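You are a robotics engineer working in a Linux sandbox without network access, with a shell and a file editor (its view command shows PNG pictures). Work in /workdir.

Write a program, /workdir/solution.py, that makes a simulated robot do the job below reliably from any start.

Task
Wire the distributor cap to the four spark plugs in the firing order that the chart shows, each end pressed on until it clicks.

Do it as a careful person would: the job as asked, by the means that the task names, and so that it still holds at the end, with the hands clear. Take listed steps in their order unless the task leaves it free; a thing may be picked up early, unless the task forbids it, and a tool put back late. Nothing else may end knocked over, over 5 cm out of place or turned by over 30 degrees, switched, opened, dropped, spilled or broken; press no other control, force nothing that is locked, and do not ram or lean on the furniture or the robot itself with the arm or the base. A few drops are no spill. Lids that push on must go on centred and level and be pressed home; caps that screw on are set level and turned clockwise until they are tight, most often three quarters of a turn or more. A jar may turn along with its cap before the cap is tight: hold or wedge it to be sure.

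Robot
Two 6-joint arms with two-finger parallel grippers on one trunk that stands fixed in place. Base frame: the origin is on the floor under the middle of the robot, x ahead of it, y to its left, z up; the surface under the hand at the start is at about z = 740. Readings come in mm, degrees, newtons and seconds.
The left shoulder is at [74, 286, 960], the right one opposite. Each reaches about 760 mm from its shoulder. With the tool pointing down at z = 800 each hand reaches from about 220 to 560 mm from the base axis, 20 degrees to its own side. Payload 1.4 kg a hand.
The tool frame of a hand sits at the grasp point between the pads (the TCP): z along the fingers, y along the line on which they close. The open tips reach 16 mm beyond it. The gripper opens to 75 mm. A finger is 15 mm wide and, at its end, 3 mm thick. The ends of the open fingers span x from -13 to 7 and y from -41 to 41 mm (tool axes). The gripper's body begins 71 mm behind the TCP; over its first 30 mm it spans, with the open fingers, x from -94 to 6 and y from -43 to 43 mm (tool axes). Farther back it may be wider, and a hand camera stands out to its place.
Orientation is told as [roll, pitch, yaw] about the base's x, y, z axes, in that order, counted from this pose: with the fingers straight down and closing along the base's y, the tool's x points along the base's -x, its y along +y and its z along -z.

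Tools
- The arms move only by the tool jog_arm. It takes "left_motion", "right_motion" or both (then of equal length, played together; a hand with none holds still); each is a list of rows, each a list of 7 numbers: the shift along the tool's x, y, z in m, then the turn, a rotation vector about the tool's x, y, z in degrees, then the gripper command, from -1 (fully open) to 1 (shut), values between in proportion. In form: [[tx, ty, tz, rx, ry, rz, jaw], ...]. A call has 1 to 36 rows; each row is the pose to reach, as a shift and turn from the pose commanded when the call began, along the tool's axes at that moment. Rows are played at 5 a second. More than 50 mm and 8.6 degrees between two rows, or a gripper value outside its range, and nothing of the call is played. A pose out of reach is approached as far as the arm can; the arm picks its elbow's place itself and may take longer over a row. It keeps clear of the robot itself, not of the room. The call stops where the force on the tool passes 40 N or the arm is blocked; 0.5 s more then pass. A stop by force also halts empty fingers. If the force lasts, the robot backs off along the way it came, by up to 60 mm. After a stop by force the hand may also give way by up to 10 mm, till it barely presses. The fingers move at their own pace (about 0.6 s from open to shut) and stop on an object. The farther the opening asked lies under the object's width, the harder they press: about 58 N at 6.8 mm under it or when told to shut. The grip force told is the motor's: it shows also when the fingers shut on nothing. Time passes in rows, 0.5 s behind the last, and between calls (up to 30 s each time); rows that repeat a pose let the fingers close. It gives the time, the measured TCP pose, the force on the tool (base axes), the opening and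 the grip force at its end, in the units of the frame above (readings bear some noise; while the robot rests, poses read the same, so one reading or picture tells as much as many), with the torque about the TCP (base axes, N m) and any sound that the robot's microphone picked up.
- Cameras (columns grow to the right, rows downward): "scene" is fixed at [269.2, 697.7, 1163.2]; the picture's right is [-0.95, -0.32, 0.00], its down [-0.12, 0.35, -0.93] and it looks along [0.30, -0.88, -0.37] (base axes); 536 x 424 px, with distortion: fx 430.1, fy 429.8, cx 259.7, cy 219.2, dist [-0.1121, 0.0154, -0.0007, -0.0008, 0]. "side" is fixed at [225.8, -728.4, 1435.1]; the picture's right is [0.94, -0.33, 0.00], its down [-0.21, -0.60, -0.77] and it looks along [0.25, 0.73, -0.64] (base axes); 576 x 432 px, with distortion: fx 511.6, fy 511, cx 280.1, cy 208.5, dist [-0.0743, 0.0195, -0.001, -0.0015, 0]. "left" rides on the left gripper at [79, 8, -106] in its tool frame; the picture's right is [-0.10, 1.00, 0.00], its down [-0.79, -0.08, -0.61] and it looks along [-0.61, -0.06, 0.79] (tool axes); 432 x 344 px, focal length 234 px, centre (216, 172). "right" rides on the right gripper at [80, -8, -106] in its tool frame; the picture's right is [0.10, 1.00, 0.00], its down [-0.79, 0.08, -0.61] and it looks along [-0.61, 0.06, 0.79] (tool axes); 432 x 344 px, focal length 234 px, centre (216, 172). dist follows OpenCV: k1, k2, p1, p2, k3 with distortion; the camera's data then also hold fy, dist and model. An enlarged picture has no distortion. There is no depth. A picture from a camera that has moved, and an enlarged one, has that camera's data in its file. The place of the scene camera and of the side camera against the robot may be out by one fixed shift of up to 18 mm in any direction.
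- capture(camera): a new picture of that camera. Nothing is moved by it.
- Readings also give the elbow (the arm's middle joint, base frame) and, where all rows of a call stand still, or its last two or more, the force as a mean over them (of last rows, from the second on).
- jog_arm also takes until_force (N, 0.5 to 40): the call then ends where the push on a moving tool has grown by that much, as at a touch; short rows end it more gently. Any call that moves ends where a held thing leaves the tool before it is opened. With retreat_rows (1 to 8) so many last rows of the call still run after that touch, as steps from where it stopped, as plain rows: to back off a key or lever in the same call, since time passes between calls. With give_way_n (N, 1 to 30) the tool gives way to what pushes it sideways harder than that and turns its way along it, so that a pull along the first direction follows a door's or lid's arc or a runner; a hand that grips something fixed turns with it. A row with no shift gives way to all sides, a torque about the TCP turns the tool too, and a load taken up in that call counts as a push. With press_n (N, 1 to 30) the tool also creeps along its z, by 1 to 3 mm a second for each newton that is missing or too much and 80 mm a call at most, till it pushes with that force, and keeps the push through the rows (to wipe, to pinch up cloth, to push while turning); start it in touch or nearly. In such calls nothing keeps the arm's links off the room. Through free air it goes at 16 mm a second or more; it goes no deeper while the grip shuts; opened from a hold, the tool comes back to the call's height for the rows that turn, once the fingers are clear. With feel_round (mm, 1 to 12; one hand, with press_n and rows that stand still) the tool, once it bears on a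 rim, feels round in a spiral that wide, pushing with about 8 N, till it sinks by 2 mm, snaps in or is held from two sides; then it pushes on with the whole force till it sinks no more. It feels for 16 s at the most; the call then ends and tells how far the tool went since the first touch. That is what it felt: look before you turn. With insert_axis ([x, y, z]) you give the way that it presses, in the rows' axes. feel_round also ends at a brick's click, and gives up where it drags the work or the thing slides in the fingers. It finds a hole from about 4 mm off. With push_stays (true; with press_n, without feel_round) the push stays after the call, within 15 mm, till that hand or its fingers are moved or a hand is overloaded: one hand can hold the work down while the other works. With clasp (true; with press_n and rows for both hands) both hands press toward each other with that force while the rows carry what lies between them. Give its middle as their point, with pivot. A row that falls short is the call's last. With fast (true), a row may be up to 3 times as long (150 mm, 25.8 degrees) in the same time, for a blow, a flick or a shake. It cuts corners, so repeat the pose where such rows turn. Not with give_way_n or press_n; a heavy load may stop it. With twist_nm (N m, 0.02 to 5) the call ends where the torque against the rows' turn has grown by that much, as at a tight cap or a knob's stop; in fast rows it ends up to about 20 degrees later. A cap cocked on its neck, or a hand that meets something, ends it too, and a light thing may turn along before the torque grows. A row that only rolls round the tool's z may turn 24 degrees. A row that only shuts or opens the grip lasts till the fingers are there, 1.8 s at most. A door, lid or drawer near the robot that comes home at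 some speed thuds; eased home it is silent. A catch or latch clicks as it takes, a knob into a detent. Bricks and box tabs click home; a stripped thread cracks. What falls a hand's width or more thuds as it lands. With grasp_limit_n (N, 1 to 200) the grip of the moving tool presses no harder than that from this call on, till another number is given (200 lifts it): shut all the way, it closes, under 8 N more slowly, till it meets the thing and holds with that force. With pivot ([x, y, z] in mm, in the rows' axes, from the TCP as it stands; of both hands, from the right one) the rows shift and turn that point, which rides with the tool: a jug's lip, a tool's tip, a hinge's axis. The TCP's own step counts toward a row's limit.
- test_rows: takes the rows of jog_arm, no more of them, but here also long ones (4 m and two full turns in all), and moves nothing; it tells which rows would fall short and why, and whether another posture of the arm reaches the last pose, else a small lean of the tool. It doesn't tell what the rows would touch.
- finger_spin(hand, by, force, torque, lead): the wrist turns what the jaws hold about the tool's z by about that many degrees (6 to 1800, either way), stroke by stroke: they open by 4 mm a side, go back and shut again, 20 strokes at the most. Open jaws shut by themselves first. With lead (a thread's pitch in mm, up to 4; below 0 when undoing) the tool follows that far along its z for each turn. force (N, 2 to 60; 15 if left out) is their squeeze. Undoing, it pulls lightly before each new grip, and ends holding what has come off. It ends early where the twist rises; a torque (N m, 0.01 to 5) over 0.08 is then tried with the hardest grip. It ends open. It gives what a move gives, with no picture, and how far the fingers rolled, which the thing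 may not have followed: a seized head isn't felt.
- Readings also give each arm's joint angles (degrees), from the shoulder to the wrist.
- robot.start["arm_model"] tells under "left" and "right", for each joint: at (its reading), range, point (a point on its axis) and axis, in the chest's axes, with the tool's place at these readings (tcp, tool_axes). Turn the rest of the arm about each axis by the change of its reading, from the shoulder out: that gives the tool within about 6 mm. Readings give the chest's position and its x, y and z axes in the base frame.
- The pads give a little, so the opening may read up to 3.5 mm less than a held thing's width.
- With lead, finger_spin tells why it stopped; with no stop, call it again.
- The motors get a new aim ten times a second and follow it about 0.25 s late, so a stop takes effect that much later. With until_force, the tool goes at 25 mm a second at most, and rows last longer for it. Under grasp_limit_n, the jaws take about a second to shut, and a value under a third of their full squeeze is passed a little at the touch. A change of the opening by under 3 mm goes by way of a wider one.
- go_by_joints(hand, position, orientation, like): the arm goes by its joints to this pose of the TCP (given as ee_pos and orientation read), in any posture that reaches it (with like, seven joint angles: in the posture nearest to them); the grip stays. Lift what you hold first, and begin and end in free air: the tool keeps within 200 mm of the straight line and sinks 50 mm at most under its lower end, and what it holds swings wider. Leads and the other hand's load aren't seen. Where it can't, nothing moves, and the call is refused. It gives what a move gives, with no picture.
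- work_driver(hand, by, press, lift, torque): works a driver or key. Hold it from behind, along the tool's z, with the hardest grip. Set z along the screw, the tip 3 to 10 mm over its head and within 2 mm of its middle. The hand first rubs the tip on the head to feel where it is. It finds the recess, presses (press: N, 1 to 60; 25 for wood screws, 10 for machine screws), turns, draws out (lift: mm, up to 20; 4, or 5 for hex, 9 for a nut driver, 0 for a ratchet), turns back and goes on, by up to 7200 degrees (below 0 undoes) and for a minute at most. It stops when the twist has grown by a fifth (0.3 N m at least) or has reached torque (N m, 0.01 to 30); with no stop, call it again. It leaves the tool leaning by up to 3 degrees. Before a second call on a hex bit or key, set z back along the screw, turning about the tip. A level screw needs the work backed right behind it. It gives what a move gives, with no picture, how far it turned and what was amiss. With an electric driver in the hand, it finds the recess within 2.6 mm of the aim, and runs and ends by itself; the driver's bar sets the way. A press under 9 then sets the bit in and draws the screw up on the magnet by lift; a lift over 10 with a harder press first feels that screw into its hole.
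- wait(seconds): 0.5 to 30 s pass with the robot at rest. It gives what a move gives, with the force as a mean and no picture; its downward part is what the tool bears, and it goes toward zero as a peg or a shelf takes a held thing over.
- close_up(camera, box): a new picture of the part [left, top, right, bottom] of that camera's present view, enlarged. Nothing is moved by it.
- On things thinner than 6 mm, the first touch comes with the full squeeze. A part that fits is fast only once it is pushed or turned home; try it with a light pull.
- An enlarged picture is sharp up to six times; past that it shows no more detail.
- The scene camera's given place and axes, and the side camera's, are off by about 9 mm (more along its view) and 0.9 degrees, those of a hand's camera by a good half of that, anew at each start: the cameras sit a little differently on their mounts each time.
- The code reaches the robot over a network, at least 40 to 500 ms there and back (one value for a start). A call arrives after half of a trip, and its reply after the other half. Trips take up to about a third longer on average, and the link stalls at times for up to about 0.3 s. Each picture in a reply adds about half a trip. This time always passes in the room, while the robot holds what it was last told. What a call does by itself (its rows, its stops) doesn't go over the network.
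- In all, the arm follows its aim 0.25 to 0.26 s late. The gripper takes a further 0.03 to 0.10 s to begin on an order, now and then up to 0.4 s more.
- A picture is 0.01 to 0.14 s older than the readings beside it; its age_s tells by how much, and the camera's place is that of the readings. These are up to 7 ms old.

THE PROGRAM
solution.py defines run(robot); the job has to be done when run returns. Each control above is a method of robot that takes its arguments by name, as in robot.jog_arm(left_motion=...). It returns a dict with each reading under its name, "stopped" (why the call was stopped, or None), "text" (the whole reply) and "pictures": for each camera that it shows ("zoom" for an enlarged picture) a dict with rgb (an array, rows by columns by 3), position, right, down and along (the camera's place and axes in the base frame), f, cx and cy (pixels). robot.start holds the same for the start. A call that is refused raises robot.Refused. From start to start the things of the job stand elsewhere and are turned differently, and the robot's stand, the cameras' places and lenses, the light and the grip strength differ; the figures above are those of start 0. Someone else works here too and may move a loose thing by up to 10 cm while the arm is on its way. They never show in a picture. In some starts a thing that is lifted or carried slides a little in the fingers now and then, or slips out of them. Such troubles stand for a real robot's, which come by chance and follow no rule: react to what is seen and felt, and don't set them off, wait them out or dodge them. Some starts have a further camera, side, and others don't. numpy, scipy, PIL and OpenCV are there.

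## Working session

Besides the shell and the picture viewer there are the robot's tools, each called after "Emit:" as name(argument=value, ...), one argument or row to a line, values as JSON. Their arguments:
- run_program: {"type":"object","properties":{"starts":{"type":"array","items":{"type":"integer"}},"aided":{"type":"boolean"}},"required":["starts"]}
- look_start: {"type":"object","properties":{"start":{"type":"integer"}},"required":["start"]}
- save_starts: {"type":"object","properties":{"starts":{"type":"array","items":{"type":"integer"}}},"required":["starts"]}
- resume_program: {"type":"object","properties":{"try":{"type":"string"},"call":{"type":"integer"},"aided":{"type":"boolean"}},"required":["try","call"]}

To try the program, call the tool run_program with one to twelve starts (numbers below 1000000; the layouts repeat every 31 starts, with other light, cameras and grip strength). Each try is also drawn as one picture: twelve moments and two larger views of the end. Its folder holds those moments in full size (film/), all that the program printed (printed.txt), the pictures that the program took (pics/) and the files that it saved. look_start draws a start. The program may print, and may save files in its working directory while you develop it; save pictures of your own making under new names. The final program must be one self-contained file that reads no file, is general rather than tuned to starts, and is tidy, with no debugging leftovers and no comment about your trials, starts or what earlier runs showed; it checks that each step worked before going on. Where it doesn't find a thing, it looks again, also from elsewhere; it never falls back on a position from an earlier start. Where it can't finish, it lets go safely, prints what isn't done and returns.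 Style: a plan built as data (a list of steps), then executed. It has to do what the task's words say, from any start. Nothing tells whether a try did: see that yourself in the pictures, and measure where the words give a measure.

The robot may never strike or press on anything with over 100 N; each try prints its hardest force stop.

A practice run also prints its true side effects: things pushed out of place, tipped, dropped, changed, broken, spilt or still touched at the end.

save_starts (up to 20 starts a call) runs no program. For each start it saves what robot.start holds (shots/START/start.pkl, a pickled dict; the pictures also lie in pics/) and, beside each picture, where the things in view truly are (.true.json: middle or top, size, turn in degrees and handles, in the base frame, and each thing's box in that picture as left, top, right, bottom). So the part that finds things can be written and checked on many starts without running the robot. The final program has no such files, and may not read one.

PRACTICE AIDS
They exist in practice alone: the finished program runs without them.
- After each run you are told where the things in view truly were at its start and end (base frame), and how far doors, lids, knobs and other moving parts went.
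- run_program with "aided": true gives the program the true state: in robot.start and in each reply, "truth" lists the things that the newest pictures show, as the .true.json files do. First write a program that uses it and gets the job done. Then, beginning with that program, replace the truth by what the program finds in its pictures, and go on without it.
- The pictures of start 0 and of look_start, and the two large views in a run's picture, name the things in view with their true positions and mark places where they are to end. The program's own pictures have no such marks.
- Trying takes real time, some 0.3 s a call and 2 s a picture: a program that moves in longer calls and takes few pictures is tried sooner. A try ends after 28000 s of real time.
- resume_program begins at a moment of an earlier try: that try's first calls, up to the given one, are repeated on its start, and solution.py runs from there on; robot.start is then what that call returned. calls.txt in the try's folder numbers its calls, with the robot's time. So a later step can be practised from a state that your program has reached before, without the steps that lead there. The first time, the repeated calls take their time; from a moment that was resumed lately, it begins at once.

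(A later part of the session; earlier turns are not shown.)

```bash
cd /workdir && cat dev/src/c_models.py
```

```text
# ---------------------------------------------------------------- the things of the job

class Fingers:
    """The outline of the open fingers as their own hand's camera sees it."""

    colours = np.array(["grey"])
    line = np.array([[-43.5, 37.5, -43.6], [-26.0, 37.5, -16.3], [-11.4, 37.5, 5.6], [2.6, 37.5, 16.0],
                     [6.0, 40.2, 16.0], [9.0, 40.1, 5.0], [6.6, 44.1, -8.0], [9.4, 45.7, -22.0],
                     [8.5, 52.8, -36.0], [8.6, 58.5, -50.0]])

    def outline(self, view, pose, spacing=3):
        points, normals = [], []
        for side in (1, -1):
            line = self.line * [1, side, 1]
            pixels = view.project(place(pose, line))
            for a, b, u, v in zip(line, line[1:], pixels, pixels[1:]):
                count = max(1, int(length(v - u) / spacing))
                points.append(a + (np.arange(count)[:, None] + 0.5) / count * (b - a))
                normals.append(np.tile(side * unit(v - u) @ np.array([[0, -1], [1, 0]]), (count, 1)))
        points = np.concatenate(points)
        return points, np.concatenate(normals), np.repeat(self.colours, len(points))


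# A lead end's frame has its origin at the open tip and z toward the cable. Profiles are (z, radius).
MIDDLE = np.array([0, 0, 23.0])
PIN = ("brass", [(0, 2.4), (2, 3.75), (12.75, 3.75)])
CABLE = [("yellow", [(46, 3.5), (53, 3.5)]), ("-yellow", [(53, 3.5), (62, 3.5)])]
END_PARTS = {"black": [PIN, ("black", [(12.75, 8.35), (34.3, 8.35), (47, 4.85)]), *CABLE],
             "orange": [("orange", [(0, 8.8), (31.4, 8.8), (46, 4.75)]), *CABLE]}
# Between the fingers an end's flanks are hidden, and its top lies in their shadow.
HELD_PARTS = {
    "black": [PIN, ("black", [(12.75, 8.35), (13.5, 8.35)]), ("-black", [(13.5, 8.35), (34.3, 8.35), (39, 7.05)]),
              ("black", [(39, 7.05), (47, 4.85)]), *CABLE],
    "orange": [("orange", [(0, 8.8), (11, 8.8)]), ("-orange", [(11, 8.8), (31.4, 8.8), (36, 7.52)]),
               ("orange shade", [(36, 7.52), (46, 4.75)]), *CABLE]}
ENDS, HELD_ENDS = ({kind: Shape([(colour, (0, 0), profile) for colour, profile in parts[kind]]) for kind in KINDS}
                   for parts in (END_PARTS, HELD_PARTS))
# Places (sideways, along) that are on an end, beside it and on its cable.
PROBES = {
    "black": (np.r_[grid((-5, 0, 5), (17, 23, 30)), grid((0,), (37, 42))],
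              np.r_[grid((-13, 13), (17, 25, 33)), grid((-8, 8), (6,)), grid((-10, 10), (43,)), grid((0,), (53,))],
              grid((0,), (53, 60, 68))),
    "orange": (np.r_[grid((-5.5, 0, 5.5), (4, 12, 20, 28)), grid((0,), (35, 41))],
               np.r_[grid((-13, 13), (4, 14, 24)), grid((-5, 0, 5), (-7,)), grid((-10, 10), (42,)), grid((0,), (53,))],
               grid((0,), (53, 60, 68)))}

# The board's frame has its origin on the table under the cap, x away from the plugs and y to the left.
# As the chart shows, the towers follow the firing order clockwise from the white collar.
FIRING_ORDER = (1, 3, 4, 2)
TOWERS = dict(zip(FIRING_ORDER, [(-23.0, -23.0), (-23.0, 23.0), (23.0, 23.0), (23.0, -23.0)]))
PLUGS = {number: (-135.2, 130.0 - 52 * number) for number in FIRING_ORDER}
POSTS = {"black": TOWERS, "orange": PLUGS}
POST_TOP = {"black": 130.6, "orange": 80.0}
SEATED_DEPTH = {"black": 12.4, "orange": 20.5}
BOARD_PARTS = (
    [("red", (0, 0), [(74.7, 42.65), (82, 42.65), (85, 40.2), (104, 39.4), (107.5, 36.1), (108.1, 35)]),
     ("white", TOWERS[1], [(110.3, 9.28), (118.1, 9.28)]),
     ("-other", (0, 0), [(34, 13), (50, 13), (60, 40), (74.7, 40)]),
     ("-other", (0, 0), [(108, 7), (118, 7)]),
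     ("black", (81, -75), [(6, 25.3), (60.5, 25.3)])]
    + [("red", at, [(106.1, 8.15), (POST_TOP["black"], 7.2)]) for at in TOWERS.values()]
    + [part for at in PLUGS.values() for part in (
        ("-other", at, [(24.2, 9.5), (39.6, 9)]),
        ("white", at, [(39.6, 5.76), (70, 4.96), (71.8, 4.4)]),
        ("metal", at, [(71.8, 2.55), (POST_TOP["orange"], 2.55)]))])
BOARD_BOXES = [("blue", (-174.8, -124.6, 0), (115, 124.6, 6)), ("-other", (-170, -106, 6), (-120, 106, 24.2)),
               ("-other", (-26, -26, 6), (26, 26, 34)), ("white", (-170.9, -103.7, 24.2), (-150.1, 103.7, 24.3))]
# What the hands keep clear of: table, plate, rail, plugs, cap, coil and chart.
SOLIDS = [((-400, -500, -500), (500, 500, -10)), ((-175, -125, 0), (115, 125, 6)), ((-171, -106, 0), (-120, 106, 25)),
          ((-145, -88, 0), (-125, 88, 80)), ((-38, -38, 0), (38, 38, 125)), ((55, -101, 0), (107, -10, 140)),
          ((130, -170, 0), (400, 260, 280))]
# The higher bench at the right, from the board's origin but in the base's axes.
BENCH = ((-500, -900, 90), (500, -362, 148))
ARCH_HEIGHT = 265


def post_top(cylinder, kind):
    return np.r_[POSTS[kind][cylinder], POST_TOP[kind]]


def board_shape(wired):
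    """The board with the ends of these cylinders' leads on their posts."""
    return Shape(BOARD_PARTS + [
        ("-other", POSTS[kind][cylinder], [(z + POST_TOP[kind] - SEATED_DEPTH[kind], r) for z, r in profile])
        for cylinder in wired for kind in KINDS for _, profile in END_PARTS[kind]], BOARD_BOXES)


def board_score(view, poses):
    """How well a view shows the board's colours at each of several poses."""
    ring = np.array([[-186, -137, 0], [127, -137, 0], [127, 137, 0], [-186, 137, 0], [-186, -137, 0]])
    probes = [("blue", grid(range(-110, 110, 20), range(-110, 111, 20), (6,)), 1.0),
              ("blue", np.concatenate([np.linspace(a, b, 14) for a, b in zip(ring, ring[1:])]), -1.0),
              ("white", np.linspace((-158, -95, 23), (-158, 95, 23), 12), 0.4),
              ("red", grid((-22, 0, 22), (-22, 0, 22), (92, 102)), 0.5)]
    return sum(weight * view.read(cv2.GaussianBlur(likeness(view.rgb, colour), (0, 0), 1.5),
                                  view.project(place(poses[:, None], points))).mean(1)
               for colour, points, weight in probes)


def find_board(views):
    """The board's rough x, y and yaw on the table, and how well the views bear it out."""
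    best = np.array([500.0, -80, 0])
    for spans, gaps in (((200, 260, 32), (20, 20, 8)), ((20, 20, 8), (5, 5, 2))):
        trials = best + grid(*[range(-span, span + 1, gap) for span, gap in zip(spans, gaps)])
        poses = frame(turn(UP, trials[:, 2]), trials * [1, 1, 0] + TABLE * UP)
        scores = sum(board_score(view, poses) for view in views) / len(views)
        best = trials[scores.argmax()]
    return best, scores.max()


Found = namedtuple("Found", "end doubt support")


def end_pose(middle, axis, facing=None):
    """The frame of an end; its x axis comes as near to `facing` as it can, by default to straight down."""
    facing = 0.01 * X_AXIS - UP if facing is None else facing
    across = unit(np.cross(axis, facing))
    axis = np.broadcast_to(axis, across.shape)
    return frame(np.stack([np.cross(across, axis), across, axis], -1), middle - MIDDLE[2] * axis)


def spot(view, kind, depths, axes):
    """Rough poses of what looks like ends of one kind in a view. `depths(rays)` and `axes` are what is tried."""
    boot = likeness(view.rgb, kind)
    cable = np.maximum(likeness(view.rgb, "yellow"), ramp(view.glare, 0.2, 0.5) * (1 - boot))
    near_cable = cv2.distanceTransform((cable < 0.5).astype(np.uint8), cv2.DIST_L2, 3) < 0.2 * view.focal[0]
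    pixels = np.argwhere((cv2.erode(boot, np.ones((3, 3))) > 0.4) & near_cable)[:, ::-1]
    pixels = pixels[(pixels % int(1 + np.sqrt(len(pixels) / 2500)) == 0).all(1)]
    rays, cable = view.rays(pixels), cv2.dilate(cable, np.ones((3, 3)))
    middles = (view.pose[:3, 3] + rays[:, None] * depths(rays)[..., None]).reshape(-1, 3)
    at, scores = view.project(middles), []
    for axis in axes:
        across = unit(np.cross(axis, middles - view.pose[:3, 3]))
        spans = np.stack([view.project(middles + across) - at, view.project(middles + axis) - at], 1)
        on, beside, behind = (view.read(image, at[:, None] + (probes - MIDDLE[1:]) @ spans).mean(1)
                              for image, probes in zip((boot, boot, cable), PROBES[kind]))
        scores.append(on ** 2 * (1 - beside) ** 2 * (0.2 + 0.8 * behind))
    scores, choice, found = np.max(scores, 0), np.argmax(scores, 0), []
    while len(scores) and scores.max() > 0.4:
        best = scores.argmax()
        found.append(end_pose(middles[best], axes[choice[best]]))
        for spot_at in view.project(place(found[-1], grid((0,), (0,), (8, 23, 38)))):
            scores[length(at - spot_at) < 15 * view.focal[0] / length(middles[best] - view.pose[:3, 3])] = 0
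    return found


def spot_lying(view, kind):
    def depths(rays):
        return (TABLE + 9 - view.pose[2, 3]) / np.minimum(rays[:, 2:], -0.2)

    return spot(view, kind, depths, turn(UP, np.arange(0, 360, 10)) @ X_AXIS)


def spot_hanging(view, kind, near):
    depth = place(inverse(view.pose), near)[2] * np.array([0.68, 0.78, 0.89, 1, 1.12, 1.26, 1.42])
    axes = np.concatenate([turn(view.pose[:3, 2], np.arange(-50, 51, 10)) @ turn(view.pose[:3, 0], lean) @ UP
                           for lean in (-25, 0, 25)])
    return spot(view, kind, lambda rays: depth, axes)


def doubt_of(end, view, across, depth, tilt):
    """The covariance of an end's pose, in its own axes, with more doubt along the line of sight."""
    sight = np.r_[unit(place(inverse(end), view.pose[:3, 3]) - MIDDLE), 0, 0, 0]
    return scatter_of(across, across, across, tilt, tilt, 0.01) + depth ** 2 * np.outer(sight, sight)


def locate(shape, views, guess, doubt):
    """Fits an end near a guess; returns its pose, the doubt that is left and the share of its outline that was seen."""
    moved = stepping(guess, guess @ shift(MIDDLE))
    size = views[0].focal[0] / length(place(guess, MIDDLE) - views[0].pose[:3, 3])
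    blur = np.clip(size * np.sqrt(np.linalg.eigvalsh(doubt[:3, :3])[1]), 4, 16)
    step = search(shape, moved, views[:1], doubt, np.r_[np.geomspace(blur, 2, 7), 2])
    step, left, support = fit(shape, moved, views[:1], doubt, (4, 3, 2), step)
    if len(views) > 1:
        step, left, support = fit(shape, moved, views, doubt, (8, 6, 4, 3, 2, 2), step)
    return Found(moved(step), left, support)


def triangulate(eye, end, other_eye, other_end):
    """One pose from two fits of an end by different cameras, and by how much they disagree."""
    middle, other_middle = place(end, MIDDLE), place(other_end, MIDDLE)
    ray, other_ray = unit(middle - eye), unit(other_middle - other_eye)
    along = np.linalg.lstsq(np.c_[ray, -other_ray], other_middle - middle, rcond=None)[0]
    miss = length(middle + along[0] * ray - other_middle - along[1] * other_ray) + length(along) / 3
    normals = unit(np.cross([ray, other_ray], [end[:3, 2], other_end[:3, 2]]))
    axis = np.linalg.solve(normals.T @ normals + 0.01 * np.eye(3), end[:3, 2] + other_end[:3, 2])
    return end_pose(middle + along[0] * ray, unit(axis)), miss


def room_beside(view, end):
    """How far to its left and right a finger can come down beside a lying end."""
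    taken = np.max([likeness(view.rgb, colour) for colour in ("black", "orange", "yellow")], 0)
    offsets, found = np.arange(12, 46), []
    for side in (1, -1):
        probes = place(end, grid((2,), side * offsets, range(10, 40, 5)))
        blocked = view.read(taken, view.project(probes)).reshape(len(offsets), -1).mean(1) > 0.3
        found.append(np.clip((9 + np.r_[offsets[blocked], 60][0]) / 2 - 2, 10.5, 25))
    return found
```

```bash
cd /workdir && cat dev/src/d_robot.py dev/src/e_plan.py
```

```text
# ---------------------------------------------------------------- the robot

JOINTS = [0, 1, 3, 4, 5, 6]
STIFFNESS = np.array([80, 80, 80, 11, 10, 10.0])    # N m per radian
OPENING = 75.0
MOST_ROWS, LONGEST_STRIDE = 36, 41
NO_FORCE = np.zeros(3)


def strides_of(poses):
    """The sizes of the steps between poses, a degree counting as 5 mm."""
    return np.array([max(length(step[:3]), 5 * length(step[3:])) for step in map(step_of, inverse(poses[:-1]) @ poses[1:])])


def between(start, goal, shares):
    """Poses on the straight way from one pose to another."""
    step, shares = step_of(inverse(start) @ goal), np.asarray(shares)
    return start @ frame(turn(step[3:], shares), shares[..., None] * step[:3])


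class Chain:
    """The joints of one arm: a swivel, three parallel hinges and a wrist of two joints."""

    def __init__(self, model, chest):
        self.home = np.array(model["at"])[JOINTS]
        self.limits = np.array(model["range"])[JOINTS]
        self.points = np.array(model["point"])[JOINTS] + chest
        self.axes = unit(np.array(model["axis"])[JOINTS])
        self.tool = frame(squared_up(model["tool_axes"]), np.add(model["tcp"], chest))
        self.wrist = self.points[5] + self.axes[5] * dot(self.axes[5], self.points[4] - self.points[5])
        self.crook = angle_about(self.axes[2], *np.diff(self.points[1:4], axis=0))
        self.limits[2, 0] = self.home[2] - self.crook + 15

    def joint(self, k, change):
        rotation = turn(self.axes[k], change)
        return frame(rotation, self.points[k] - rotation @ self.points[k])

    def forward(self, angles):
        """The tool's pose, and a point and the direction of each joint's axis."""
        pose, points, axes = np.eye(4), [], []
        for k in range(6):
            pose = pose @ self.joint(k, angles[..., k] - self.home[k])
            points.append(place(pose, self.points[k]))
            axes.append(rotate(pose, self.axes[k]))
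        return pose @ self.tool, np.stack(points, -2), np.stack(axes, -2)

    def solve(self, goal):
        """The joint angles that reach `goal`, limits aside; the arm is stretched where it is too far."""
        (base, shoulder, elbow, hinge), (swivel, across, _, _, tilt, roll) = self.points[:4], self.axes
        motion = goal @ inverse(self.tool)
        first = angle_about(swivel, self.wrist - base, place(motion, self.wrist) - base)
        motion = self.joint(0, -first) @ motion
        new_roll = rotate(motion, roll)
        new_tilt = unit(np.cross(across, new_roll)) * np.sign(tilt @ np.cross(across, roll))
        total = angle_about(across, tilt, new_tilt)
        fifth = angle_about(new_tilt, across, new_roll) - angle_about(tilt, across, roll)
        reach = place(motion, self.wrist) + turn(across, total) @ (hinge - self.wrist) - shoulder
        upper, lower = elbow - shoulder, hinge - elbow
        cosine = (dot(reach, reach) - upper @ upper - lower @ lower) / (2 * length(upper) * length(lower))
        third = np.degrees(np.arccos(np.clip(cosine, -1, 1))) - self.crook
        second = angle_about(across, upper + turn(across, third) @ lower, reach)
        sixth = angle_about(new_roll, new_tilt, rotate(motion, tilt))
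        return (self.home + np.stack([first, second, third, total - second - third, fifth, sixth], -1) + 180) % 360 - 180

    def loads(self, angles):
        """The torque of the arm's weight on each joint, in N m."""
        tool, points, axes = self.forward(angles)
        elbow, hinge, wrist = (points[..., k, :] for k in (2, 3, 4))
        masses = [(elbow, 1.2, 2), ((elbow + hinge) / 2, 0.5, 3), (hinge, 0.4, 3), (wrist, 0.4, 4),
                  (place(tool, (-40, 0, -110)), 0.9, 6)]
        return sum(0.00981 * mass * dot(axes, np.cross(UP, centre[..., None, :] - points)) * (np.arange(6) < carriers)
                   for centre, mass, carriers in masses)

    def give(self, angles, force):
        """By how much the joints must be aimed past `angles` for the tool to push with `force`."""
        tool, points, axes = self.forward(angles)
        levers = np.cross(axes, tool[..., None, :3, 3] - points) / 1000
        return np.degrees(dot(levers, force[..., None, :]) / STIFFNESS)


class Rig:
    """Moves the arms and takes pictures, and learns from those how the arms differ from their readings.

    `state` holds the board's x, y, z and yaw, then for each arm the errors of its joints' readings,
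    the joints' give under load and the step from the told to the true place of its camera.
    """

    ARM_DOUBT = [2.6] * 6 + [0.01, 0.2, 0.2, 0.5, 0.5, 0.5] + [4.5, 3, 5, 0.6, 0.6, 0.6]
    PLAY = scatter_of(1.3, 1.3, 1.3, 0.4, 0.4, 0.4)

    def __init__(self, robot):
        self.robot, self.reading = robot, robot.start
        chest, pictures = np.array(robot.start["chest position"]), robot.start["pictures"]
        self.chains = {h: Chain(robot.start["arm_model"][h], chest) for h in HANDS}
        self.mounts = {h: inverse(self.told(h)) @ View(pictures[h]).pose for h in HANDS}
        self.balances = {h: white_balance(pictures[h]["rgb"]) for h in HANDS}
        self.openings = dict.fromkeys(HANDS, OPENING)
        self.aims = {}
        self.own = {"left": slice(4, 22), "right": slice(22, 40)}
        self.state = self.doubt = None

    def forget(self, x, y, yaw):
        """Begins anew from a rough place of the board."""
        self.state = np.r_[x, y, TABLE, yaw, np.zeros(36)]
        self.doubt = scatter_of(15, 15, 1.5, 2, *self.ARM_DOUBT * 2)
        for hand in HANDS:
            self.state[self.own[hand]][9:12] = 0.4

    def call(self, name, **arguments):
        try:
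            reply = getattr(self.robot, name)(**arguments)
        except self.robot.Refused as refusal:
            raise Trouble(f"{name} was refused: {refusal}")
        if "left_ee_pos" in reply:
            self.reading = reply
        return reply

    def told(self, hand):
        roll, pitch, yaw = self.reading[hand + "_orientation"]
        return tool_pose(self.reading[hand + "_ee_pos"], pitch, yaw, roll)

    def width(self, hand):
        return self.reading[hand + "_width"]

    def board(self, state=None):
        x, y, z, yaw = (self.state if state is None else state)[:4]
        return frame(turn(UP, yaw), (x, y, z))

    def mount(self, hand, state=None):
        return self.mounts[hand] @ nudge((self.state if state is None else state)[self.own[hand]][12:])

    def bend(self, hand, angles, state=None):
        """By how much the true joint angles exceed those read."""
        own = (self.state if state is None else state)[self.own[hand]]
        return own[:6] + own[6:12] * self.chains[hand].loads(angles)

    def angles(self, hand, state=None):
        """The true joint angles, as far as known."""
        read = self.chains[hand].solve(self.told(hand))
        return read + self.bend(hand, read, state)

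    def tool(self, hand, state=None):
        return self.chains[hand].forward(self.angles(hand, state))[0]

    def aim(self, hand, angles, force=NO_FORCE):
        """The joint angles to command so that the arm takes true `angles` and pushes with `force`."""
        return angles - self.bend(hand, angles - self.bend(hand, angles)) + self.chains[hand].give(angles, force)

    def play(self, paths, forces=NO_FORCE, touching=False):
        """Takes the tools through true poses, one a row, pushing with `forces`; returns what was heard.

        After a move that ends `touching` something, the next one starts from where this one aimed.
        """
        aims, commands = {}, {}
        for hand, path in paths.items():
            chain = self.chains[hand]
            aims[hand] = np.vstack([chain.solve(self.aims.pop(hand, self.told(hand))),
                                    np.clip(self.aim(hand, chain.solve(path), forces), *(chain.limits + (1, -1)).T)])
        strides = np.max([strides_of(self.chains[hand].forward(aim)[0]) for hand, aim in aims.items()], 0)
        counts = np.ceil(strides / LONGEST_STRIDE + 1e-6).astype(int)
        marks = np.concatenate([[0]] + [k + np.arange(1, count + 1) / count for k, count in enumerate(counts)])
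        for hand, aim in aims.items():
            angles = np.array([np.interp(marks, np.arange(len(aim)), column) for column in aim.T]).T
            commands[hand] = self.chains[hand].forward(angles)[0]
        heard = ""
        for first in range(0, len(marks) - 1, MOST_ROWS):
            part = {hand: poses[first:first + MOST_ROWS + 1] for hand, poses in commands.items()}
            reply = self.call("jog_arm", **{hand + "_motion": self.rows(hand, poses) for hand, poses in part.items()})
            heard += reply.get("heard", "")
            short = re.search(r"out of reach.*?\(row (\d+): (.*?); short by ([\d.]+) mm", reply["text"])
            if reply["stopped"] or short:
                break
        if not touching and (reply["stopped"] or short and first + int(short[1]) < len(marks) - 2):
            raise Trouble(reply["stopped"] or short[2])
        for hand, poses in part.items() if touching and not reply["stopped"] else ():
            self.aims[hand] = poses[-1]
            if short:
                before, asked = poses[int(short[1]) - 1:][:2]
                self.aims[hand] = between(asked, before, ramp(float(short[3]), 0, length((asked - before)[:3, 3]) + 0.1))
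        return heard

    def rows(self, hand, poses):
        """The rows that lead from the first of some poses through the others."""
        steps = map(step_of, inverse(poses[0]) @ poses[1:])
        return [[*(step[:3] / 1000).tolist(), *step[3:].tolist(), 1 - 2 * self.openings[hand] / OPENING] for step in steps]

    def follow(self, ways, pace=36.0, touching=False):
        """Takes the tools along ways, at `pace` mm a row. `way(shares)` gives true poses for shares from 0 to 1."""
        shares = np.linspace(0, 1, 41)
        gone = np.r_[0, np.cumsum(np.max([strides_of(way(shares)) for way in ways.values()], 0) + 1e-6)]
        marks = np.interp(np.linspace(0, gone[-1], int(gone[-1] / pace) + 2)[1:], gone, shares)
        self.play({hand: way(np.r_[marks, 1]) for hand, way in ways.items()}, touching=touching)

    def move(self, goals, pace=30.0, within=None, touching=False):
        """Moves the tools straight to true poses; with `within`, corrects until they are that near."""
        for _ in range(3):
            self.follow({hand: partial(between, self.tool(hand), goal) for hand, goal in goals.items()}, pace, touching)
            if within is None or all(length((self.tool(h) - goal)[:3, 3]) < within for h, goal in goals.items()):
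                break

    def set_jaws(self, openings):
        self.openings.update(openings)
        self.play({hand: np.array([self.tool(hand)] * 2) for hand in openings})

    def view(self, hand, picture):
        return View(picture, self.tool(hand) @ self.mount(hand), self.balances[hand])

    def look(self, hand):
        return self.view(hand, self.call("capture", camera=hand)["pictures"][hand])

    def zoom(self, hand, point, times):
        """An enlarged view round a point."""
        whole = self.view(hand, self.robot.start["pictures"][hand])
        half = whole.size / (2 * times)
        centre = np.clip(whole.project(point), half, whole.size - half)
        box = np.r_[centre - half, centre + half].round().astype(int).tolist()
        return self.view(hand, self.call("close_up", camera=hand, box=box)["pictures"]["zoom"])

    def sight(self, hand, views, shape, pose_at, play, enough):
        """Finds a known shape in a hand's views and learns from it; returns its pose as that hand sees it."""
        def seen_at(state):
            return inverse(self.tool(hand, state) @ self.mount(hand, state)) @ pose_at(state)

        expected = seen_at(self.state)
        slopes = np.zeros((6, len(self.state)))
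        for k in np.r_[:4, self.own[hand]]:
            slopes[:, k] = step_of(seen_at(self.state + 0.01 * np.eye(len(self.state))[k]) @ inverse(expected)) / 0.01
        scatter = slopes @ self.doubt @ slopes.T + play
        moved = stepping(views[0].pose @ expected, views[0].pose)
        blur = np.clip(np.sqrt(np.diag(scatter)[3:].max()) * 5, 5, 20)
        step = search(shape, moved, views[:1], scatter, np.r_[np.geomspace(blur, 2, int(4 + blur / 3)), 2])
        step, left, support = fit(shape, moved, views[:1], scatter, (4, 3, 2), step)
        if len(views) > 1:
            step, left, support = fit(shape, moved, views, scatter, (6, 4, 3, 2, 2), step)
        if support < enough or step @ np.linalg.solve(scatter, step) > 40:
            return None
        gain = self.doubt @ slopes.T @ np.linalg.inv(scatter)
        self.state = self.state + gain @ step
        self.doubt = self.doubt - gain @ (scatter - left) @ gain.T
        for view in views:
            view.pose = self.tool(hand) @ self.mount(hand)
        return views[0].pose @ nudge(step) @ expected

    def sight_fingers(self, hand, view):
        play = scatter_of(0.3, 0.3, 0.3, 0.1, 0.1, 0.1)
        return self.sight(hand, [view], Fingers(), lambda state: self.tool(hand, state), play, 0.6)

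    def sight_board(self, hand, views, wired=(), enough=0.25):
        return self.sight(hand, views, board_shape(wired), self.board, self.PLAY, enough)
# ---------------------------------------------------------------- finding room to move

# In the tool's frame: the held end and the way to the lead's other leg.
# Then by how much the middle and the axis of the hanging end were seen to differ from what HANG tells.
Hold = namedtuple("Hold", "kind end beside miss", defaults=[np.zeros((2, 3))])
# For tilts of a held end: how far ahead and how far down the other end hangs, and its own tilt.
HANG = np.array([[0, 2, 25, 3], [18, 30, 35, 14], [38, 54, 65, 21], [64, 65, 115, 28], [91, 70, 167, 36]])
LONGEST_SPAN = 220
# The usual and the greatest slant at which an end is taken in the air.
AIR_SLANTS = {"black": (74, 80), "orange": (66, 69)}
# The robot's crossbeam and the arms' feet on it, in the base frame.
BODY = [((-400, -450, 795), (175, 450, 848)), ((-400, -450, 848), (120, 450, 1000))]
# Balls (x, y, z, radius) in the tool's frame that fill a finger, from its inner face, and the rest of a hand.
FINGER_BALLS = [(-3, 2, 8, 8), (-6, 2, -12, 12), (-13, 2, -34, 17), (-14, 2, -58, 20), (-46, 2, -58, 18)]
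HAND_BALLS = [(x, side * y, z, r) for side in (1, -1) for x, y, z, r in ((-72, 22, -88, 23), (-16, 22, -88, 23), (-85, 34, -80, 12))]
HAND_BALLS += [(-44, 0, -125, 38), (-44, 0, -166, 42), (40, 0, -112, 14)]
HOUSING = ((-94, -43, -200), (6, 43, -71))


def grip(slant, height=MIDDLE[2]):
    """The tool's pose in an end's frame: the fingers come along its x, `slant` degrees off its length."""
    return frame(turn(Y_AXIS, 180 - slant), height * UP)


def back(distance):
    return shift((0, 0, -distance))


def centred(end):
    """An end's pose in the tool's frame once the fingers have shut on it."""
    return end_pose(place(end, MIDDLE) * [1, 0, 1], unit(end[:3, 2] * [1, 0, 1]), UP)


def level(held):
    """The level frame at an end's middle whose x is the way that the end leans."""
    return frame(turn(UP, heading(held[..., :3, 2])), place(held, MIDDLE))


def hanging_end(tool, hold):
    """The middle and the axis of the free end of a lead that hangs from a tool."""
    held, beside = tool @ hold.end, rotate(tool, hold.beside)
    far, low, lean = (np.interp(angle_between(held[..., :3, 2], UP), HANG[:, 0], column)[..., None] for column in HANG.T[1:])
    middle = place(level(held), far * X_AXIS - low * UP + hold.miss[0]) + 41 * beside
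    return middle, unit(rotate(level(held), turn(Y_AXIS, lean[..., 0]) @ UP + hold.miss[1]) + 0.1 * beside)


def leg(middle, axis):
    """Points on the cable as it leaves an end and sags."""
    runs = np.arange(20.0, 141, 20)[:, None]
    middle, axis = middle[..., None, :], axis[..., None, :]
    return middle + (23 + runs) * axis - 0.003 * runs ** 2 * (UP - axis[..., 2:] * axis)


def grip_in_air(middle, axis, bearing, slant):
    return end_pose(middle, axis, turn(UP, bearing) @ X_AXIS) @ grip(slant, 22)


def minimise(cost, mean, spread, rounds=9, count=160):
    """Random search that narrows down on the lowest cost; `cost` takes many trials at once."""
    chance, best = np.random.default_rng(0), np.array(mean, float)
    for _ in range(rounds):
        trials = np.vstack([best, mean + spread * chance.standard_normal((count, len(best)))])
        costs = cost(trials)
        elite = trials[np.argsort(costs)[:count // 8]]
        best, mean, spread = elite[0], elite.mean(0), 0.3 * np.asarray(spread) + 0.7 * elite.std(0)
    return best


def distance_to(boxes, points):
    """Distance from points to the nearest of some boxes; below zero inside one."""
    boxes, points = np.array(boxes, float), points[..., None, :]
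    out = np.maximum(boxes[:, 0] - points, points - boxes[:, 1])
    return (length(np.maximum(out, 0)) + np.minimum(out.max(-1), 0)).min(-1)


class Mover:
    """Knows what the hands hold and what stands on the board, and finds ways and places that keep clear."""

    def __init__(self, rig):
        self.rig, self.holds, self.wired = rig, {}, []

    def balls(self, hand, angles, opening=None):
        """The tool's pose, and centres and radii of balls that fill the forearm, the hand and the end in it."""
        tool, joints, _ = self.rig.chains[hand].forward(angles)
        half = 9 if hand in self.holds else (opening or self.rig.openings[hand]) / 2
        own = [(x, side * (half + y), z, r) for side in (1, -1) for x, y, z, r in FINGER_BALLS]
        own += HAND_BALLS + [(79, 8 * SIDE[hand], -106, 18)]
        if hand in self.holds:
            own += [(*place(self.holds[hand].end, z * UP), 10) for z in (6, 50)]
        own = np.array(own)
        forearm = joints[..., 3:4, :] + np.linspace(0, 1, 4)[:, None] * (joints[..., 2:3, :] - joints[..., 3:4, :])
        return tool, np.concatenate([forearm, place(tool[..., None, :, :], own[:, :3])], -2), np.r_[[45] * 4, own[:, 3]]

    def distance(self, points, solids=SOLIDS):
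        """Distance from points to the things on and by the table, the leads that are set included."""
        board = self.rig.board()
        arches = [np.array([TOWERS[cylinder], PLUGS[cylinder]]) for cylinder in self.wired]
        boxes = solids + [((*arch.min(0) - 10, 0), (*arch.max(0) + 10, ARCH_HEIGHT)) for arch in arches]
        return np.minimum(distance_to(boxes, place(inverse(board), points)), distance_to([BENCH], points - board[:3, 3]))

    def body_gap(self, hand, aim):
        """How far a commanded posture keeps from the robot's own body."""
        _, centres, radii = self.balls(hand, aim)
        return (distance_to(BODY, centres) - radii)[..., 4:].min(-1)

    def freedom(self, hand, angles):
        """Degrees to the nearest joint limit, or mm to the robot's body if those are fewer."""
        aim, (low, high) = self.rig.aim(hand, angles), self.rig.chains[hand].limits.T
        return np.minimum(np.minimum(aim - low, high - aim).min(-1), self.body_gap(hand, aim))

    def posture(self, hand, tool):
        """The joint angles for a tool pose, and by how many mm they fall short of it."""
        chain = self.rig.chains[hand]
        angles = chain.solve(tool)
        return angles, length((chain.forward(angles)[0] - tool)[..., :3, 3])

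    def leeway(self, hand, tool):
        """The arm's freedom at a tool pose; below zero where the pose is out of reach."""
        angles, short = self.posture(hand, tool)
        return np.where(short > 0.5, -short, self.freedom(hand, angles))

    def first_in_reach(self, hand, tools, enough=2):
        """The first of some tool poses that leaves enough leeway, else the one that leaves most."""
        return tools[np.minimum(self.leeway(hand, np.array(tools)), enough).argmax()]

    def force_for(self, hand, tool, push):
        """A force that presses down with `push`, and ahead no more than is needed to aim clear of the robot's body."""
        forces = np.arange(13)[:, None] * (turn(UP, -20 * SIDE[hand]) @ X_AXIS) - push * UP
        gaps = self.body_gap(hand, self.rig.aim(hand, self.posture(hand, tool)[0][..., None, :], forces))
        return forces[np.where(gaps.max(-1) > 3, (gaps > 3).argmax(-1), -1)]

    def margins(self, postures, taking=False):
        """How well postures of the two arms keep clear, in several respects; from 1 on, all is well."""
        found, bodies = [], {hand: self.balls(hand, angles) for hand, angles in postures.items()}
        for hand, (tool, centres, radii) in bodies.items():
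            found += [self.freedom(hand, postures[hand]) / 10, (self.distance(centres) - radii).min(-1) / 25]
            if list(self.holds) == [hand]:
                held, (middle, axis) = tool @ self.holds[hand].end, hanging_end(tool, self.holds[hand])
                cable = np.concatenate([leg(place(held, MIDDLE), held[..., :3, 2]), leg(middle, axis)], -2)
                free_tool, free_centres, free_radii = bodies[OTHER[hand]]
                near = cable[..., :7, :] if taking else np.concatenate([cable, middle[..., None, :]], -2)
                found += [(self.distance(middle) - 28) / 25, (distance_to(BODY, middle) - 28) / 25,
                          distance_to([HOUSING], place(inverse(free_tool)[..., None, :, :], cable)).min(-1) / 35,
                          (length(near[..., None, :] - free_centres[..., None, :, :]) - free_radii).min((-1, -2)) / 35]
        (tool, centres, radii), (other_tool, other_centres, other_radii) = bodies.values()
        gaps = length(centres[..., None, :] - other_centres[..., None, :, :]) - radii[:, None] - other_radii
        found.append(gaps.min((-1, -2)) / 25)
        if len(self.holds) == 2:
            found.append(1 + (LONGEST_SPAN - length((tool - other_tool)[..., :3, 3])) / 20)
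        return np.stack(np.broadcast_arrays(*found), -1)

    def travel(self, goals, pace=36.0):
        """Takes tools to poses by their joints, swerving as far as is needed to keep clear."""
        starts = {hand: self.rig.angles(hand) for hand in HANDS}
        ends = {**starts, **{hand: self.posture(hand, goal)[0] for hand, goal in goals.items()}}
        wanted = np.minimum(np.minimum(self.margins(starts), self.margins(ends)), 1)

        def postures(swerves, shares):
            shares, by = shares[:, None], dict(zip(goals, np.split(swerves, len(goals), -1)))
            return {hand: starts[hand] + shares * (ends[hand] - starts[hand]) + 4 * shares * (1 - shares) * by[hand][..., None, :]
                    if hand in goals else starts[hand] for hand in HANDS}

        def cost(swerves):
            lack = np.maximum(wanted - self.margins(postures(swerves, np.linspace(0, 1, 12)[1:-1])), 0)
            return (lack ** 2).sum((-1, -2)) + (swerves ** 2).sum(-1) / 60 ** 2

        swerve = np.zeros(6 * len(goals))
        if cost(swerve) > 0.05:
            swerve = minimise(cost, swerve, 15, count=100)

        def way(hand, shares):
            return self.rig.chains[hand].forward(postures(swerve, shares)[hand])[0]

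        self.rig.follow({hand: partial(way, hand) for hand in goals}, pace)

    def meeting(self, holder, usual, near=None):
        """How to hold a lead so that the other hand can take its hanging end; also the two tools' poses for that.

        A meeting is the held end's x, y and z over the board, its tilt, the holder's bearing, and the taker's
        bearing and slant. It keeps as close as it can to `usual`, and closer still to `near`.
        """
        taker, hold = OTHER[holder], self.holds[holder]
        steepest = AIR_SLANTS[OTHER[hold.kind]][1]

        def poses(meetings):
            axes = turn(UP, meetings[..., 4]) @ turn(Y_AXIS, meetings[..., 3])
            tool = frame(axes, place(self.rig.board(), meetings[..., :3])) @ shift(-MIDDLE) @ inverse(hold.end)
            return tool, grip_in_air(*hanging_end(tool, hold), meetings[..., 5], meetings[..., 6])

        def cost(meetings):
            tool, taking = poses(meetings)
            held, held_short = self.posture(holder, tool)
            taken, taken_short = self.posture(taker, np.array([taking, taking @ back(50), taking @ back(110)]))
            lack = np.maximum(1.1 - self.margins({holder: held, taker: taken}, taking=True), 0)
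            habit = (((meetings - usual) / (150, 600, 250, 30, 300, 200, 15)) ** 2).sum(-1)
            stay = 0 if near is None else (((meetings - near) / (60, 60, 60, 12, 40, 100, 50)) ** 2).sum(-1)
            return (lack ** 2).sum((0, -1)) + held_short + taken_short.sum(0) + habit + stay + np.maximum(meetings[..., 6] - steepest, 0)

        spread = np.array([40, 70, 35, 10, 25, 25, 3.0])
        best = minimise(cost, usual, spread, 12) if near is None else minimise(cost, near, spread / 3)
        return (best, *poses(best))
```

```bash
cd /workdir && cat dev/src/f_job.py
```

```text
# ---------------------------------------------------------------- the job

# Which hand sets each end of a cylinder's lead, and from which bearing its fingers come.
STANCES = {1: {"black": ("right", 68), "orange": ("left", -25)},
           3: {"black": ("left", -68), "orange": ("right", 20)},
           4: {"black": ("left", -85), "orange": ("right", 20)},
           2: {"black": ("right", 85), "orange": ("left", -25)}}
# Where a left hand looks at the board from: a place in the board's frame, pitch and yaw.
OUTLOOKS = [((-210, 130, 230), -10, -15), ((-170, 110, 190), -5, -45), ((-170, 70, 200), -45, -35)]
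# Where a left hand looks for leads from, round by round: x, y from the cap, z and pitch.
SURVEYS = [[(260, 240, 980, 5), (400, 240, 980, 5)], [(250, 170, 1030, 10), (480, 260, 980, -10), (320, 320, 980, 5)]]
CARRY_HEIGHT = 280
HELD_WIDTHS = (12, 19.5)


class Job:
    """The steps of the job. Each checks its result and raises Trouble if it is amiss; each can be repeated."""

    def __init__(self, robot):
        self.rig = Rig(robot)
        self.mover = Mover(self.rig)
        self.holds, self.wired = self.mover.holds, self.mover.wired
        self.boards = {}            # the board's pose as each hand saw it last
        self.bearings = {}
        self.entered, self.seated = set(), set()
        self.failures = []          # where ends lay that could not be picked up

    def rest(self, hands=HANDS):
        self.mover.travel({hand: tool_pose((290, 300 * SIDE[hand], 1010)) for hand in hands})

    def find_the_board(self, cylinder=None):
        """Finds the board roughly by the fixed cameras, then exactly by each hand, which also calibrates it."""
        rig, pictures = self.rig, self.rig.robot.start["pictures"]
        fixed = [rig.call("capture", camera=name)["pictures"][name] for name in pictures if name not in HANDS]
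        (x, y, yaw), _ = find_board([View(picture, balance=white_balance(picture["rgb"])) for picture in fixed])
        rig.forget(x, y, yaw)
        for hand in HANDS:
            rig.sight_fingers(hand, rig.look(hand))
        self.rest()
        for hand in HANDS[::-1]:
            seen = 0
            for at, pitch, yaw in OUTLOOKS:
                outlook = rig.board() @ tool_pose(np.multiply(at, (1, SIDE[hand], 1)), pitch, SIDE[hand] * yaw)
                if self.mover.leeway(hand, outlook) > 1:
                    self.mover.travel({hand: outlook})
                    seen += rig.sight_board(hand, [rig.look(hand)]) is not None
            self.rest([hand])
            if not seen:
                raise Trouble(f"the {hand} hand did not see the board")

    # ---- picking a lead up

    def survey(self, places):
        """The ends that lie about, as (kind, pose, how plainly it is seen)."""
        found = []
        for x, y, z, pitch in places:
            goals = {hand: tool_pose((x, self.rig.board()[1, 3] + SIDE[hand] * y, z), pitch) for hand in HANDS}
            goals = {hand: goal for hand, goal in goals.items() if self.mover.leeway(hand, goal) > 0}
            if goals:
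                self.mover.travel(goals)
            for hand in goals:
                view = self.rig.look(hand)
                found += [(kind, *end) for kind in KINDS for end in self.lying_ends(view, kind)]
        return found

    def lying_ends(self, view, kind):
        posts = [place(self.rig.board(), post_top(cylinder, kind) + 10 * UP) for cylinder in self.wired]
        fits = [locate(ENDS[kind], [view], end, doubt_of(end, view, 3, 6, 6)) for end in spot_lying(view, kind)]
        return [(end, support) for end, _, support in fits if support > 0.55 and all(
            angle_between(place(end, MIDDLE) - view.pose[:3, 3], post - view.pose[:3, 3]) > 6 for post in posts)]

    def grip_on_table(self, hand, end):
        """The best way for a hand to grip a lying end, as its cost and the tool's pose in the end's frame."""
        end = end_pose(place(end, MIDDLE), end[:3, 2])
        slants = np.array([62, 70, 78, 90, 105, 118])
        grips = np.array([grip(slant) @ frame(turn(UP, spin)) for spin in (0, 180) for slant in slants])
        costs = np.r_[slants - 62, slants + 20] / 10.0
        for rise in (0, 60):
            tools = shift(rise * UP) @ end @ grips
            _, centres, radii = self.mover.balls(hand, self.mover.posture(hand, tools)[0], 45)
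            gaps = distance_to(self.mover.solids()[2:], place(inverse(self.rig.board()), centres)) - radii
            costs += np.maximum(3 - self.mover.leeway(hand, tools), 0) * 3 + np.maximum(-gaps.min(-1), 0) / 2
        return costs.min(), grips[costs.argmin()]

    def choose_end(self, cylinder):
        """The hand and the end to lift: plainly seen, easy to grip, and of a lead that lies near this plug."""
        plug = place(self.rig.board(), post_top(cylinder, "orange"))
        options = []
        for places in SURVEYS:
            for kind, end, support in self.survey(places):
                hand = STANCES[cylinder][kind][0]
                tried = sum(length(place(end, MIDDLE) - at) < 25 for at in self.failures)
                cost = self.grip_on_table(hand, end)[0] + length((place(end, (0, 0, 130)) - plug)[:2]) / 50
                options.append((cost + 20 * max(0.7 - support, 0) + 4 * tried, hand, kind, end))
            if any(option[0] < 15 for option in options):
                break
        if not any(option[0] < 40 for option in options):
            raise Trouble("no loose lead was found within reach")
        return min(options, key=lambda option: option[0])[1:]

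    def pick_up(self, cylinder):
        if self.holds:
            return
        rig = self.rig
        hand, kind, end = self.choose_end(cylinder)
        self.failures.append(place(end, MIDDLE))
        rig.openings[hand] = OPENING
        above = shift(110 * UP) @ end_pose(place(end, MIDDLE), end[:3, 2]) @ self.grip_on_table(hand, end)[1]
        self.mover.travel({hand: above, OTHER[hand]: tool_pose((290, -300 * SIDE[hand], 1010))})
        view = rig.look(hand)
        ends = [seen for seen, _ in self.lying_ends(view, kind) if length((seen - end)[:3, 3]) < 40]
        if not ends:
            raise Trouble(f"the {kind} end is no longer where it was seen")
        end = min(ends, key=lambda seen: length((seen - end)[:3, 3]))
        left, right = room_beside(view, end_pose(place(end, MIDDLE), end[:3, 2]))
        rig.openings[hand] = left + right
        hold = shift((-5.5, (left - right) / 2, 0)) @ self.grip_on_table(hand, end)[1]
        rig.move({hand: shift(35 * UP) @ end_pose(place(end, MIDDLE), end[:3, 2]) @ hold}, within=3)
        end = self.look_closely(hand, kind, end)
        tool = end_pose(place(end, MIDDLE), end[:3, 2]) @ hold
        rig.move({hand: shift(10 * UP) @ tool}, within=1.5)
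        rig.move({hand: tool}, pace=8, touching=True)
        self.shut_on(hand, kind, end, np.cross(end[:3, 2], UP) * (1 if kind == "black" else -1))
        self.failures.pop()
        self.lift(hand)

    def look_closely(self, hand, kind, end):
        views = [self.rig.look(hand), self.rig.zoom(hand, place(end, MIDDLE), 2.5)]
        end, _, support = locate(ENDS[kind], views, end, doubt_of(end, views[0], 4, 8, 3))
        if support < 0.4:
            raise Trouble(f"the {kind} end is not seen well from close by")
        return end

    def shut_on(self, hand, kind, end, beside):
        to_tool = inverse(self.rig.tool(hand))
        self.rig.set_jaws({hand: 0})
        self.holds[hand] = Hold(kind, centred(to_tool @ end), rotate(to_tool, beside))
        self.check_holds()

    def check_holds(self):
        for hand, hold in self.holds.items():
            if not HELD_WIDTHS[0] < self.rig.width(hand) < HELD_WIDTHS[1]:
                raise Trouble(f"the {hand} hand does not hold the {hold.kind} end")

    def lift(self, hand):
        """Lifts a lying end and tips it up, so that the lead leaves the table without being dragged."""
        rig, held = self.rig, self.holds[hand].end
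        end = rig.tool(hand) @ held
        ahead = unit(end[:3, 2] * [1, 1, 0])
        rig.move({hand: shift(70 * UP + 15 * ahead) @ rig.tool(hand)}, pace=20)
        tools = np.array([frame(turn(np.cross(ahead, UP), tip) @ end[:3, :3], end[:3, 3] + 230 * UP + far * ahead) @ inverse(held)
                          for tip in (45, 30, 15, 0) for far in (70, 35, 0)])
        rig.move({hand: tools[np.minimum(self.mover.leeway(hand, tools), 5).argmax()]}, pace=25)
        self.check_holds()

    def share(self, cylinder):
        """The free hand takes the hanging end; a hand whose grip is unfit for the board takes its end anew."""
        for _ in range(3):
            if len(self.holds) == 1:
                self.take_hanging_end(*self.holds)
            awkward = [hand for hand, hold in self.holds.items() if not handy(hold)]
            if not awkward:
                return
            self.open_and_leave(awkward[:1])
        raise Trouble("the lead was not gripped well")

    def take_hanging_end(self, holder):
        rig, taker = self.rig, OTHER[holder]
        kind = next(kind for kind in KINDS if kind != self.holds[holder].kind)
        self.holds[holder] = self.holds[holder]._replace(other=None)
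        rig.openings[taker] = 55
        meeting, holding, taking = self.mover.meeting(holder)
        for _ in range(3):
            self.mover.travel({holder: holding, taker: taking @ back(110)}, pace=30)
            self.check_holds()
            end = self.find_hanging_end(holder, kind)
            self.holds[holder] = self.holds[holder]._replace(other=inverse(rig.tool(holder)) @ end)
            before = meeting
            meeting, holding, taking = self.mover.meeting(holder, before)
            if length(meeting[:5] - before[:5]) < 15:
                break
        for distance in (80, 40):
            rig.move({taker: grip_in_air(place(end, MIDDLE), end[:3, 2], meeting[5]) @ back(distance)}, pace=20)
            end = self.look_closely(taker, kind, end)
        rig.move({taker: grip_in_air(place(end, MIDDLE), end[:3, 2], meeting[5])}, pace=15, within=2)
        across = np.cross(end[:3, 2], (rig.tool(holder) - end)[:3, 3])
        self.shut_on(taker, kind, end, unit(np.cross(across, end[:3, 2])))

    def find_hanging_end(self, holder, kind):
        """The pose of the hanging end, from both hands' cameras or, failing that, from the free hand's alone."""
        tool = self.rig.tool(holder)
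        expected, axis = hanging_end(tool, self.holds[holder])
        sightings = []
        for hand in (OTHER[holder], holder):
            view = self.rig.look(hand)
            fits = [locate(ENDS[kind], [view], end, doubt_of(end, view, 4, 30, 10)) for end in spot_hanging(view, kind, expected)]
            sightings.append([(view.pose[:3, 3], end, support) for end, _, support in fits
                              if support > 0.4 and length(place(end, MIDDLE) - expected) < 130])
        pairs = [(one[2] + other[2], *triangulate(*one[:2], *other[:2])) for one in sightings[0] for other in sightings[1]]
        pairs = [(support - miss / 30, end) for support, end, miss in pairs if miss < 30]
        if pairs:
            return max(pairs, key=lambda pair: pair[0])[1]
        if not sightings[0]:
            raise Trouble(f"the hanging {kind} end was not seen")
        eye, end, _ = max(sightings[0], key=lambda sighting: sighting[2])
        normal = unit(np.cross(place(end, MIDDLE) - eye, end[:3, 2]))
        return end_pose(place(end, MIDDLE), unit(axis - normal * dot(normal, axis)))

    def open_and_leave(self, hands):
        rig = self.rig
        for hand in hands:
            self.holds.pop(hand, None)
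        rig.set_jaws(dict.fromkeys(hands, 34))
        rig.move({hand: rig.tool(hand) @ back(50) for hand in hands}, pace=18)

    # ---- setting its ends

    def over_post(self, cylinder, kind, gap, aside=(0, 0)):
        """The tool's pose that holds an end upright, `gap` mm over its post and `aside` from it in the end's axes."""
        hand = STANCES[cylinder][kind][0]
        post = self.boards.get(hand, self.rig.board()) @ frame(turn(UP, self.bearings[kind]), post_top(cylinder, kind))
        return post @ shift((*aside, gap)) @ inverse(self.holds[hand].end)

    def tip(self, cylinder, kind):
        """Where a held end's tip is, from the top of its post and in the axes of `over_post`."""
        hand = STANCES[cylinder][kind][0]
        held = self.holds[hand].end
        return (inverse(self.over_post(cylinder, kind, 0) @ held) @ self.rig.tool(hand) @ held)[:3, 3]

    def carry(self, cylinder):
        if self.entered:
            return
        self.boards.clear()
        hands = {kind: hand for kind, (hand, _) in STANCES[cylinder].items()}
        for kind, (hand, usual) in STANCES[cylinder].items():
            self.bearings[kind] = bearings = usual + np.arange(-40, 41, 4)
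            leeway = np.min([self.mover.leeway(hand, self.over_post(cylinder, kind, gap)) for gap in (-20, 40, 150)], 0)
            self.bearings[kind] = bearings[np.argmax(np.minimum(leeway, 10) - np.abs(bearings - usual) / 8)]
        self.mover.travel({hands[kind]: self.over_post(cylinder, kind, CARRY_HEIGHT - POST_TOP[kind]) for kind in KINDS}, pace=28)
        self.rig.move({hands[kind]: self.over_post(cylinder, kind, 35) for kind in KINDS}, pace=25)
        self.check_holds()

    def line_up(self, cylinder, kind):
        """Measures the board and the held end in the same pictures."""
        rig, hand = self.rig, STANCES[cylinder][kind][0]
        hold = self.holds[hand]
        views = [rig.look(hand), rig.zoom(hand, place(rig.tool(hand) @ hold.end, (0, 0, 12)), 2.2)]
        board = rig.sight_board(hand, views, self.wired)
        if board is None:
            raise Trouble("the board was not recognised from close by")
        self.boards[hand] = board
        end = rig.tool(hand) @ hold.end
        end, _, support = locate(HELD_ENDS[kind], views[1:], end, scatter_of(4, 0.8, 3, 1, 4, 0.01))
        if support < 0.3:
            raise Trouble(f"the {kind} end is not seen in the {hand} hand")
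        self.holds[hand] = hold._replace(end=inverse(rig.tool(hand)) @ end)

    def enter(self, cylinder, kind):
        """Lowers an end until it has sunk onto its post; where it rests on the rim, tries a little aside."""
        rig, hand = self.rig, STANCES[cylinder][kind][0]
        if kind in self.entered:
            return
        rig.move({hand: self.over_post(cylinder, kind, 14)}, pace=15)
        self.line_up(cylinder, kind)
        for aside in ((0, 0), (0, 0), (2.5, 0), (-2.5, 0), (5, 0), (-5, 0)):
            rig.move({hand: self.over_post(cylinder, kind, 5, aside)}, pace=6)
            self.line_up(cylinder, kind)
            gaps, pushes = np.array([(3, 0), (2, 0), (1, 0), (0, 0.5), (-2, 1), (-4, 2), (-5, 3), (-6, 4), (-6, 4), (-6, 4)]).T
            rig.play({hand: np.array([self.over_post(cylinder, kind, gap, aside) for gap in gaps])}, pushes, touching=True)
            self.check_holds()
            if self.tip(cylinder, kind)[2] < -2.8:
                self.entered.add(kind)
                return
        raise Trouble(f"the {kind} end did not find its post")

    def press(self, cylinder, kind):
        rig, hand = self.rig, STANCES[cylinder][kind][0]
        if kind in self.seated:
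            return
        aside = self.tip(cylinder, kind)[:2]
        for force in (19, 24, 29):
            pushes = np.array([0.5, 1, 1, 1, 0, 0]) * force
            goal = self.over_post(cylinder, kind, -SEATED_DEPTH[kind], aside)
            reply = rig.play({hand: np.array([goal] * len(pushes))}, pushes, touching=True)
            if "snap" in reply.get("heard", ""):
                self.seated.add(kind)
                return
        self.entered.discard(kind)
        raise Trouble(f"the {kind} end did not click")

    def let_go(self, cylinder):
        self.open_and_leave(HANDS)
        self.wired.append(cylinder)
        self.entered.clear()
        self.seated.clear()
        self.rise(HANDS)

    def rise(self, hands):
        rig = self.rig
        rig.move({hand: shift(np.maximum(TABLE + CARRY_HEIGHT - rig.tool(hand)[2, 3], 0) * UP - 25 * unit(
            rig.tool(hand)[:3, 2] * [1, 1, 0])) @ rig.tool(hand) for hand in hands}, pace=25)

    def finish(self, cylinder=None):
        self.rest()

    def recover(self):
        """After trouble: opens hands that have lost their end and brings all up into free air."""
        rig = self.rig
        lost = [hand for hand in HANDS if rig.openings[hand] == 0 and not HELD_WIDTHS[0] < rig.width(hand) < HELD_WIDTHS[1]]
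        for hand in lost:
            self.holds.pop(hand, None)
        if lost:
            rig.set_jaws(dict.fromkeys(lost, 40))
        if self.seated:
            return
        self.entered.clear()
        rig.move({hand: shift(np.maximum(TABLE + 230 - rig.tool(hand)[2, 3], 0) * UP) @ rig.tool(hand) for hand in HANDS}, pace=20)


def handy(hold):
    """Whether an end is held so that it can be set upright on its post."""
    slant, height = angle_between(hold.end[:3, 2], -UP), inverse(hold.end)[2, 3]
    return hold.end[0, 2] < 0 and 50 < slant < (76 if hold.kind == "orange" else 82) and 14 < height < 36


def make_plan():
    """The job as a list of steps: (action, cylinder, further arguments)."""
    plan = [("find_the_board", None)]
    for cylinder in FIRING_ORDER:
        plan += [("pick_up", cylinder), ("share", cylinder), ("carry", cylinder)]
        plan += [(action, cylinder, kind) for action in ("enter", "press") for kind in KINDS]
        plan += [("let_go", cylinder)]
    return plan + [("finish", None)]


def run(robot):
    job, plan = Job(robot), make_plan()
    at, troubles = 0, 0
    while at < len(plan):
        action, *arguments = plan[at]
        try:
            getattr(job, action)(*arguments)
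            at += 1
        except Trouble as trouble:
            print(f"{action} {arguments}: {trouble}")
            troubles += 1
            if troubles > 4:
                return
            job.recover()
            while at and plan[at - 1][1] == plan[at][1]:
                at -= 1
```

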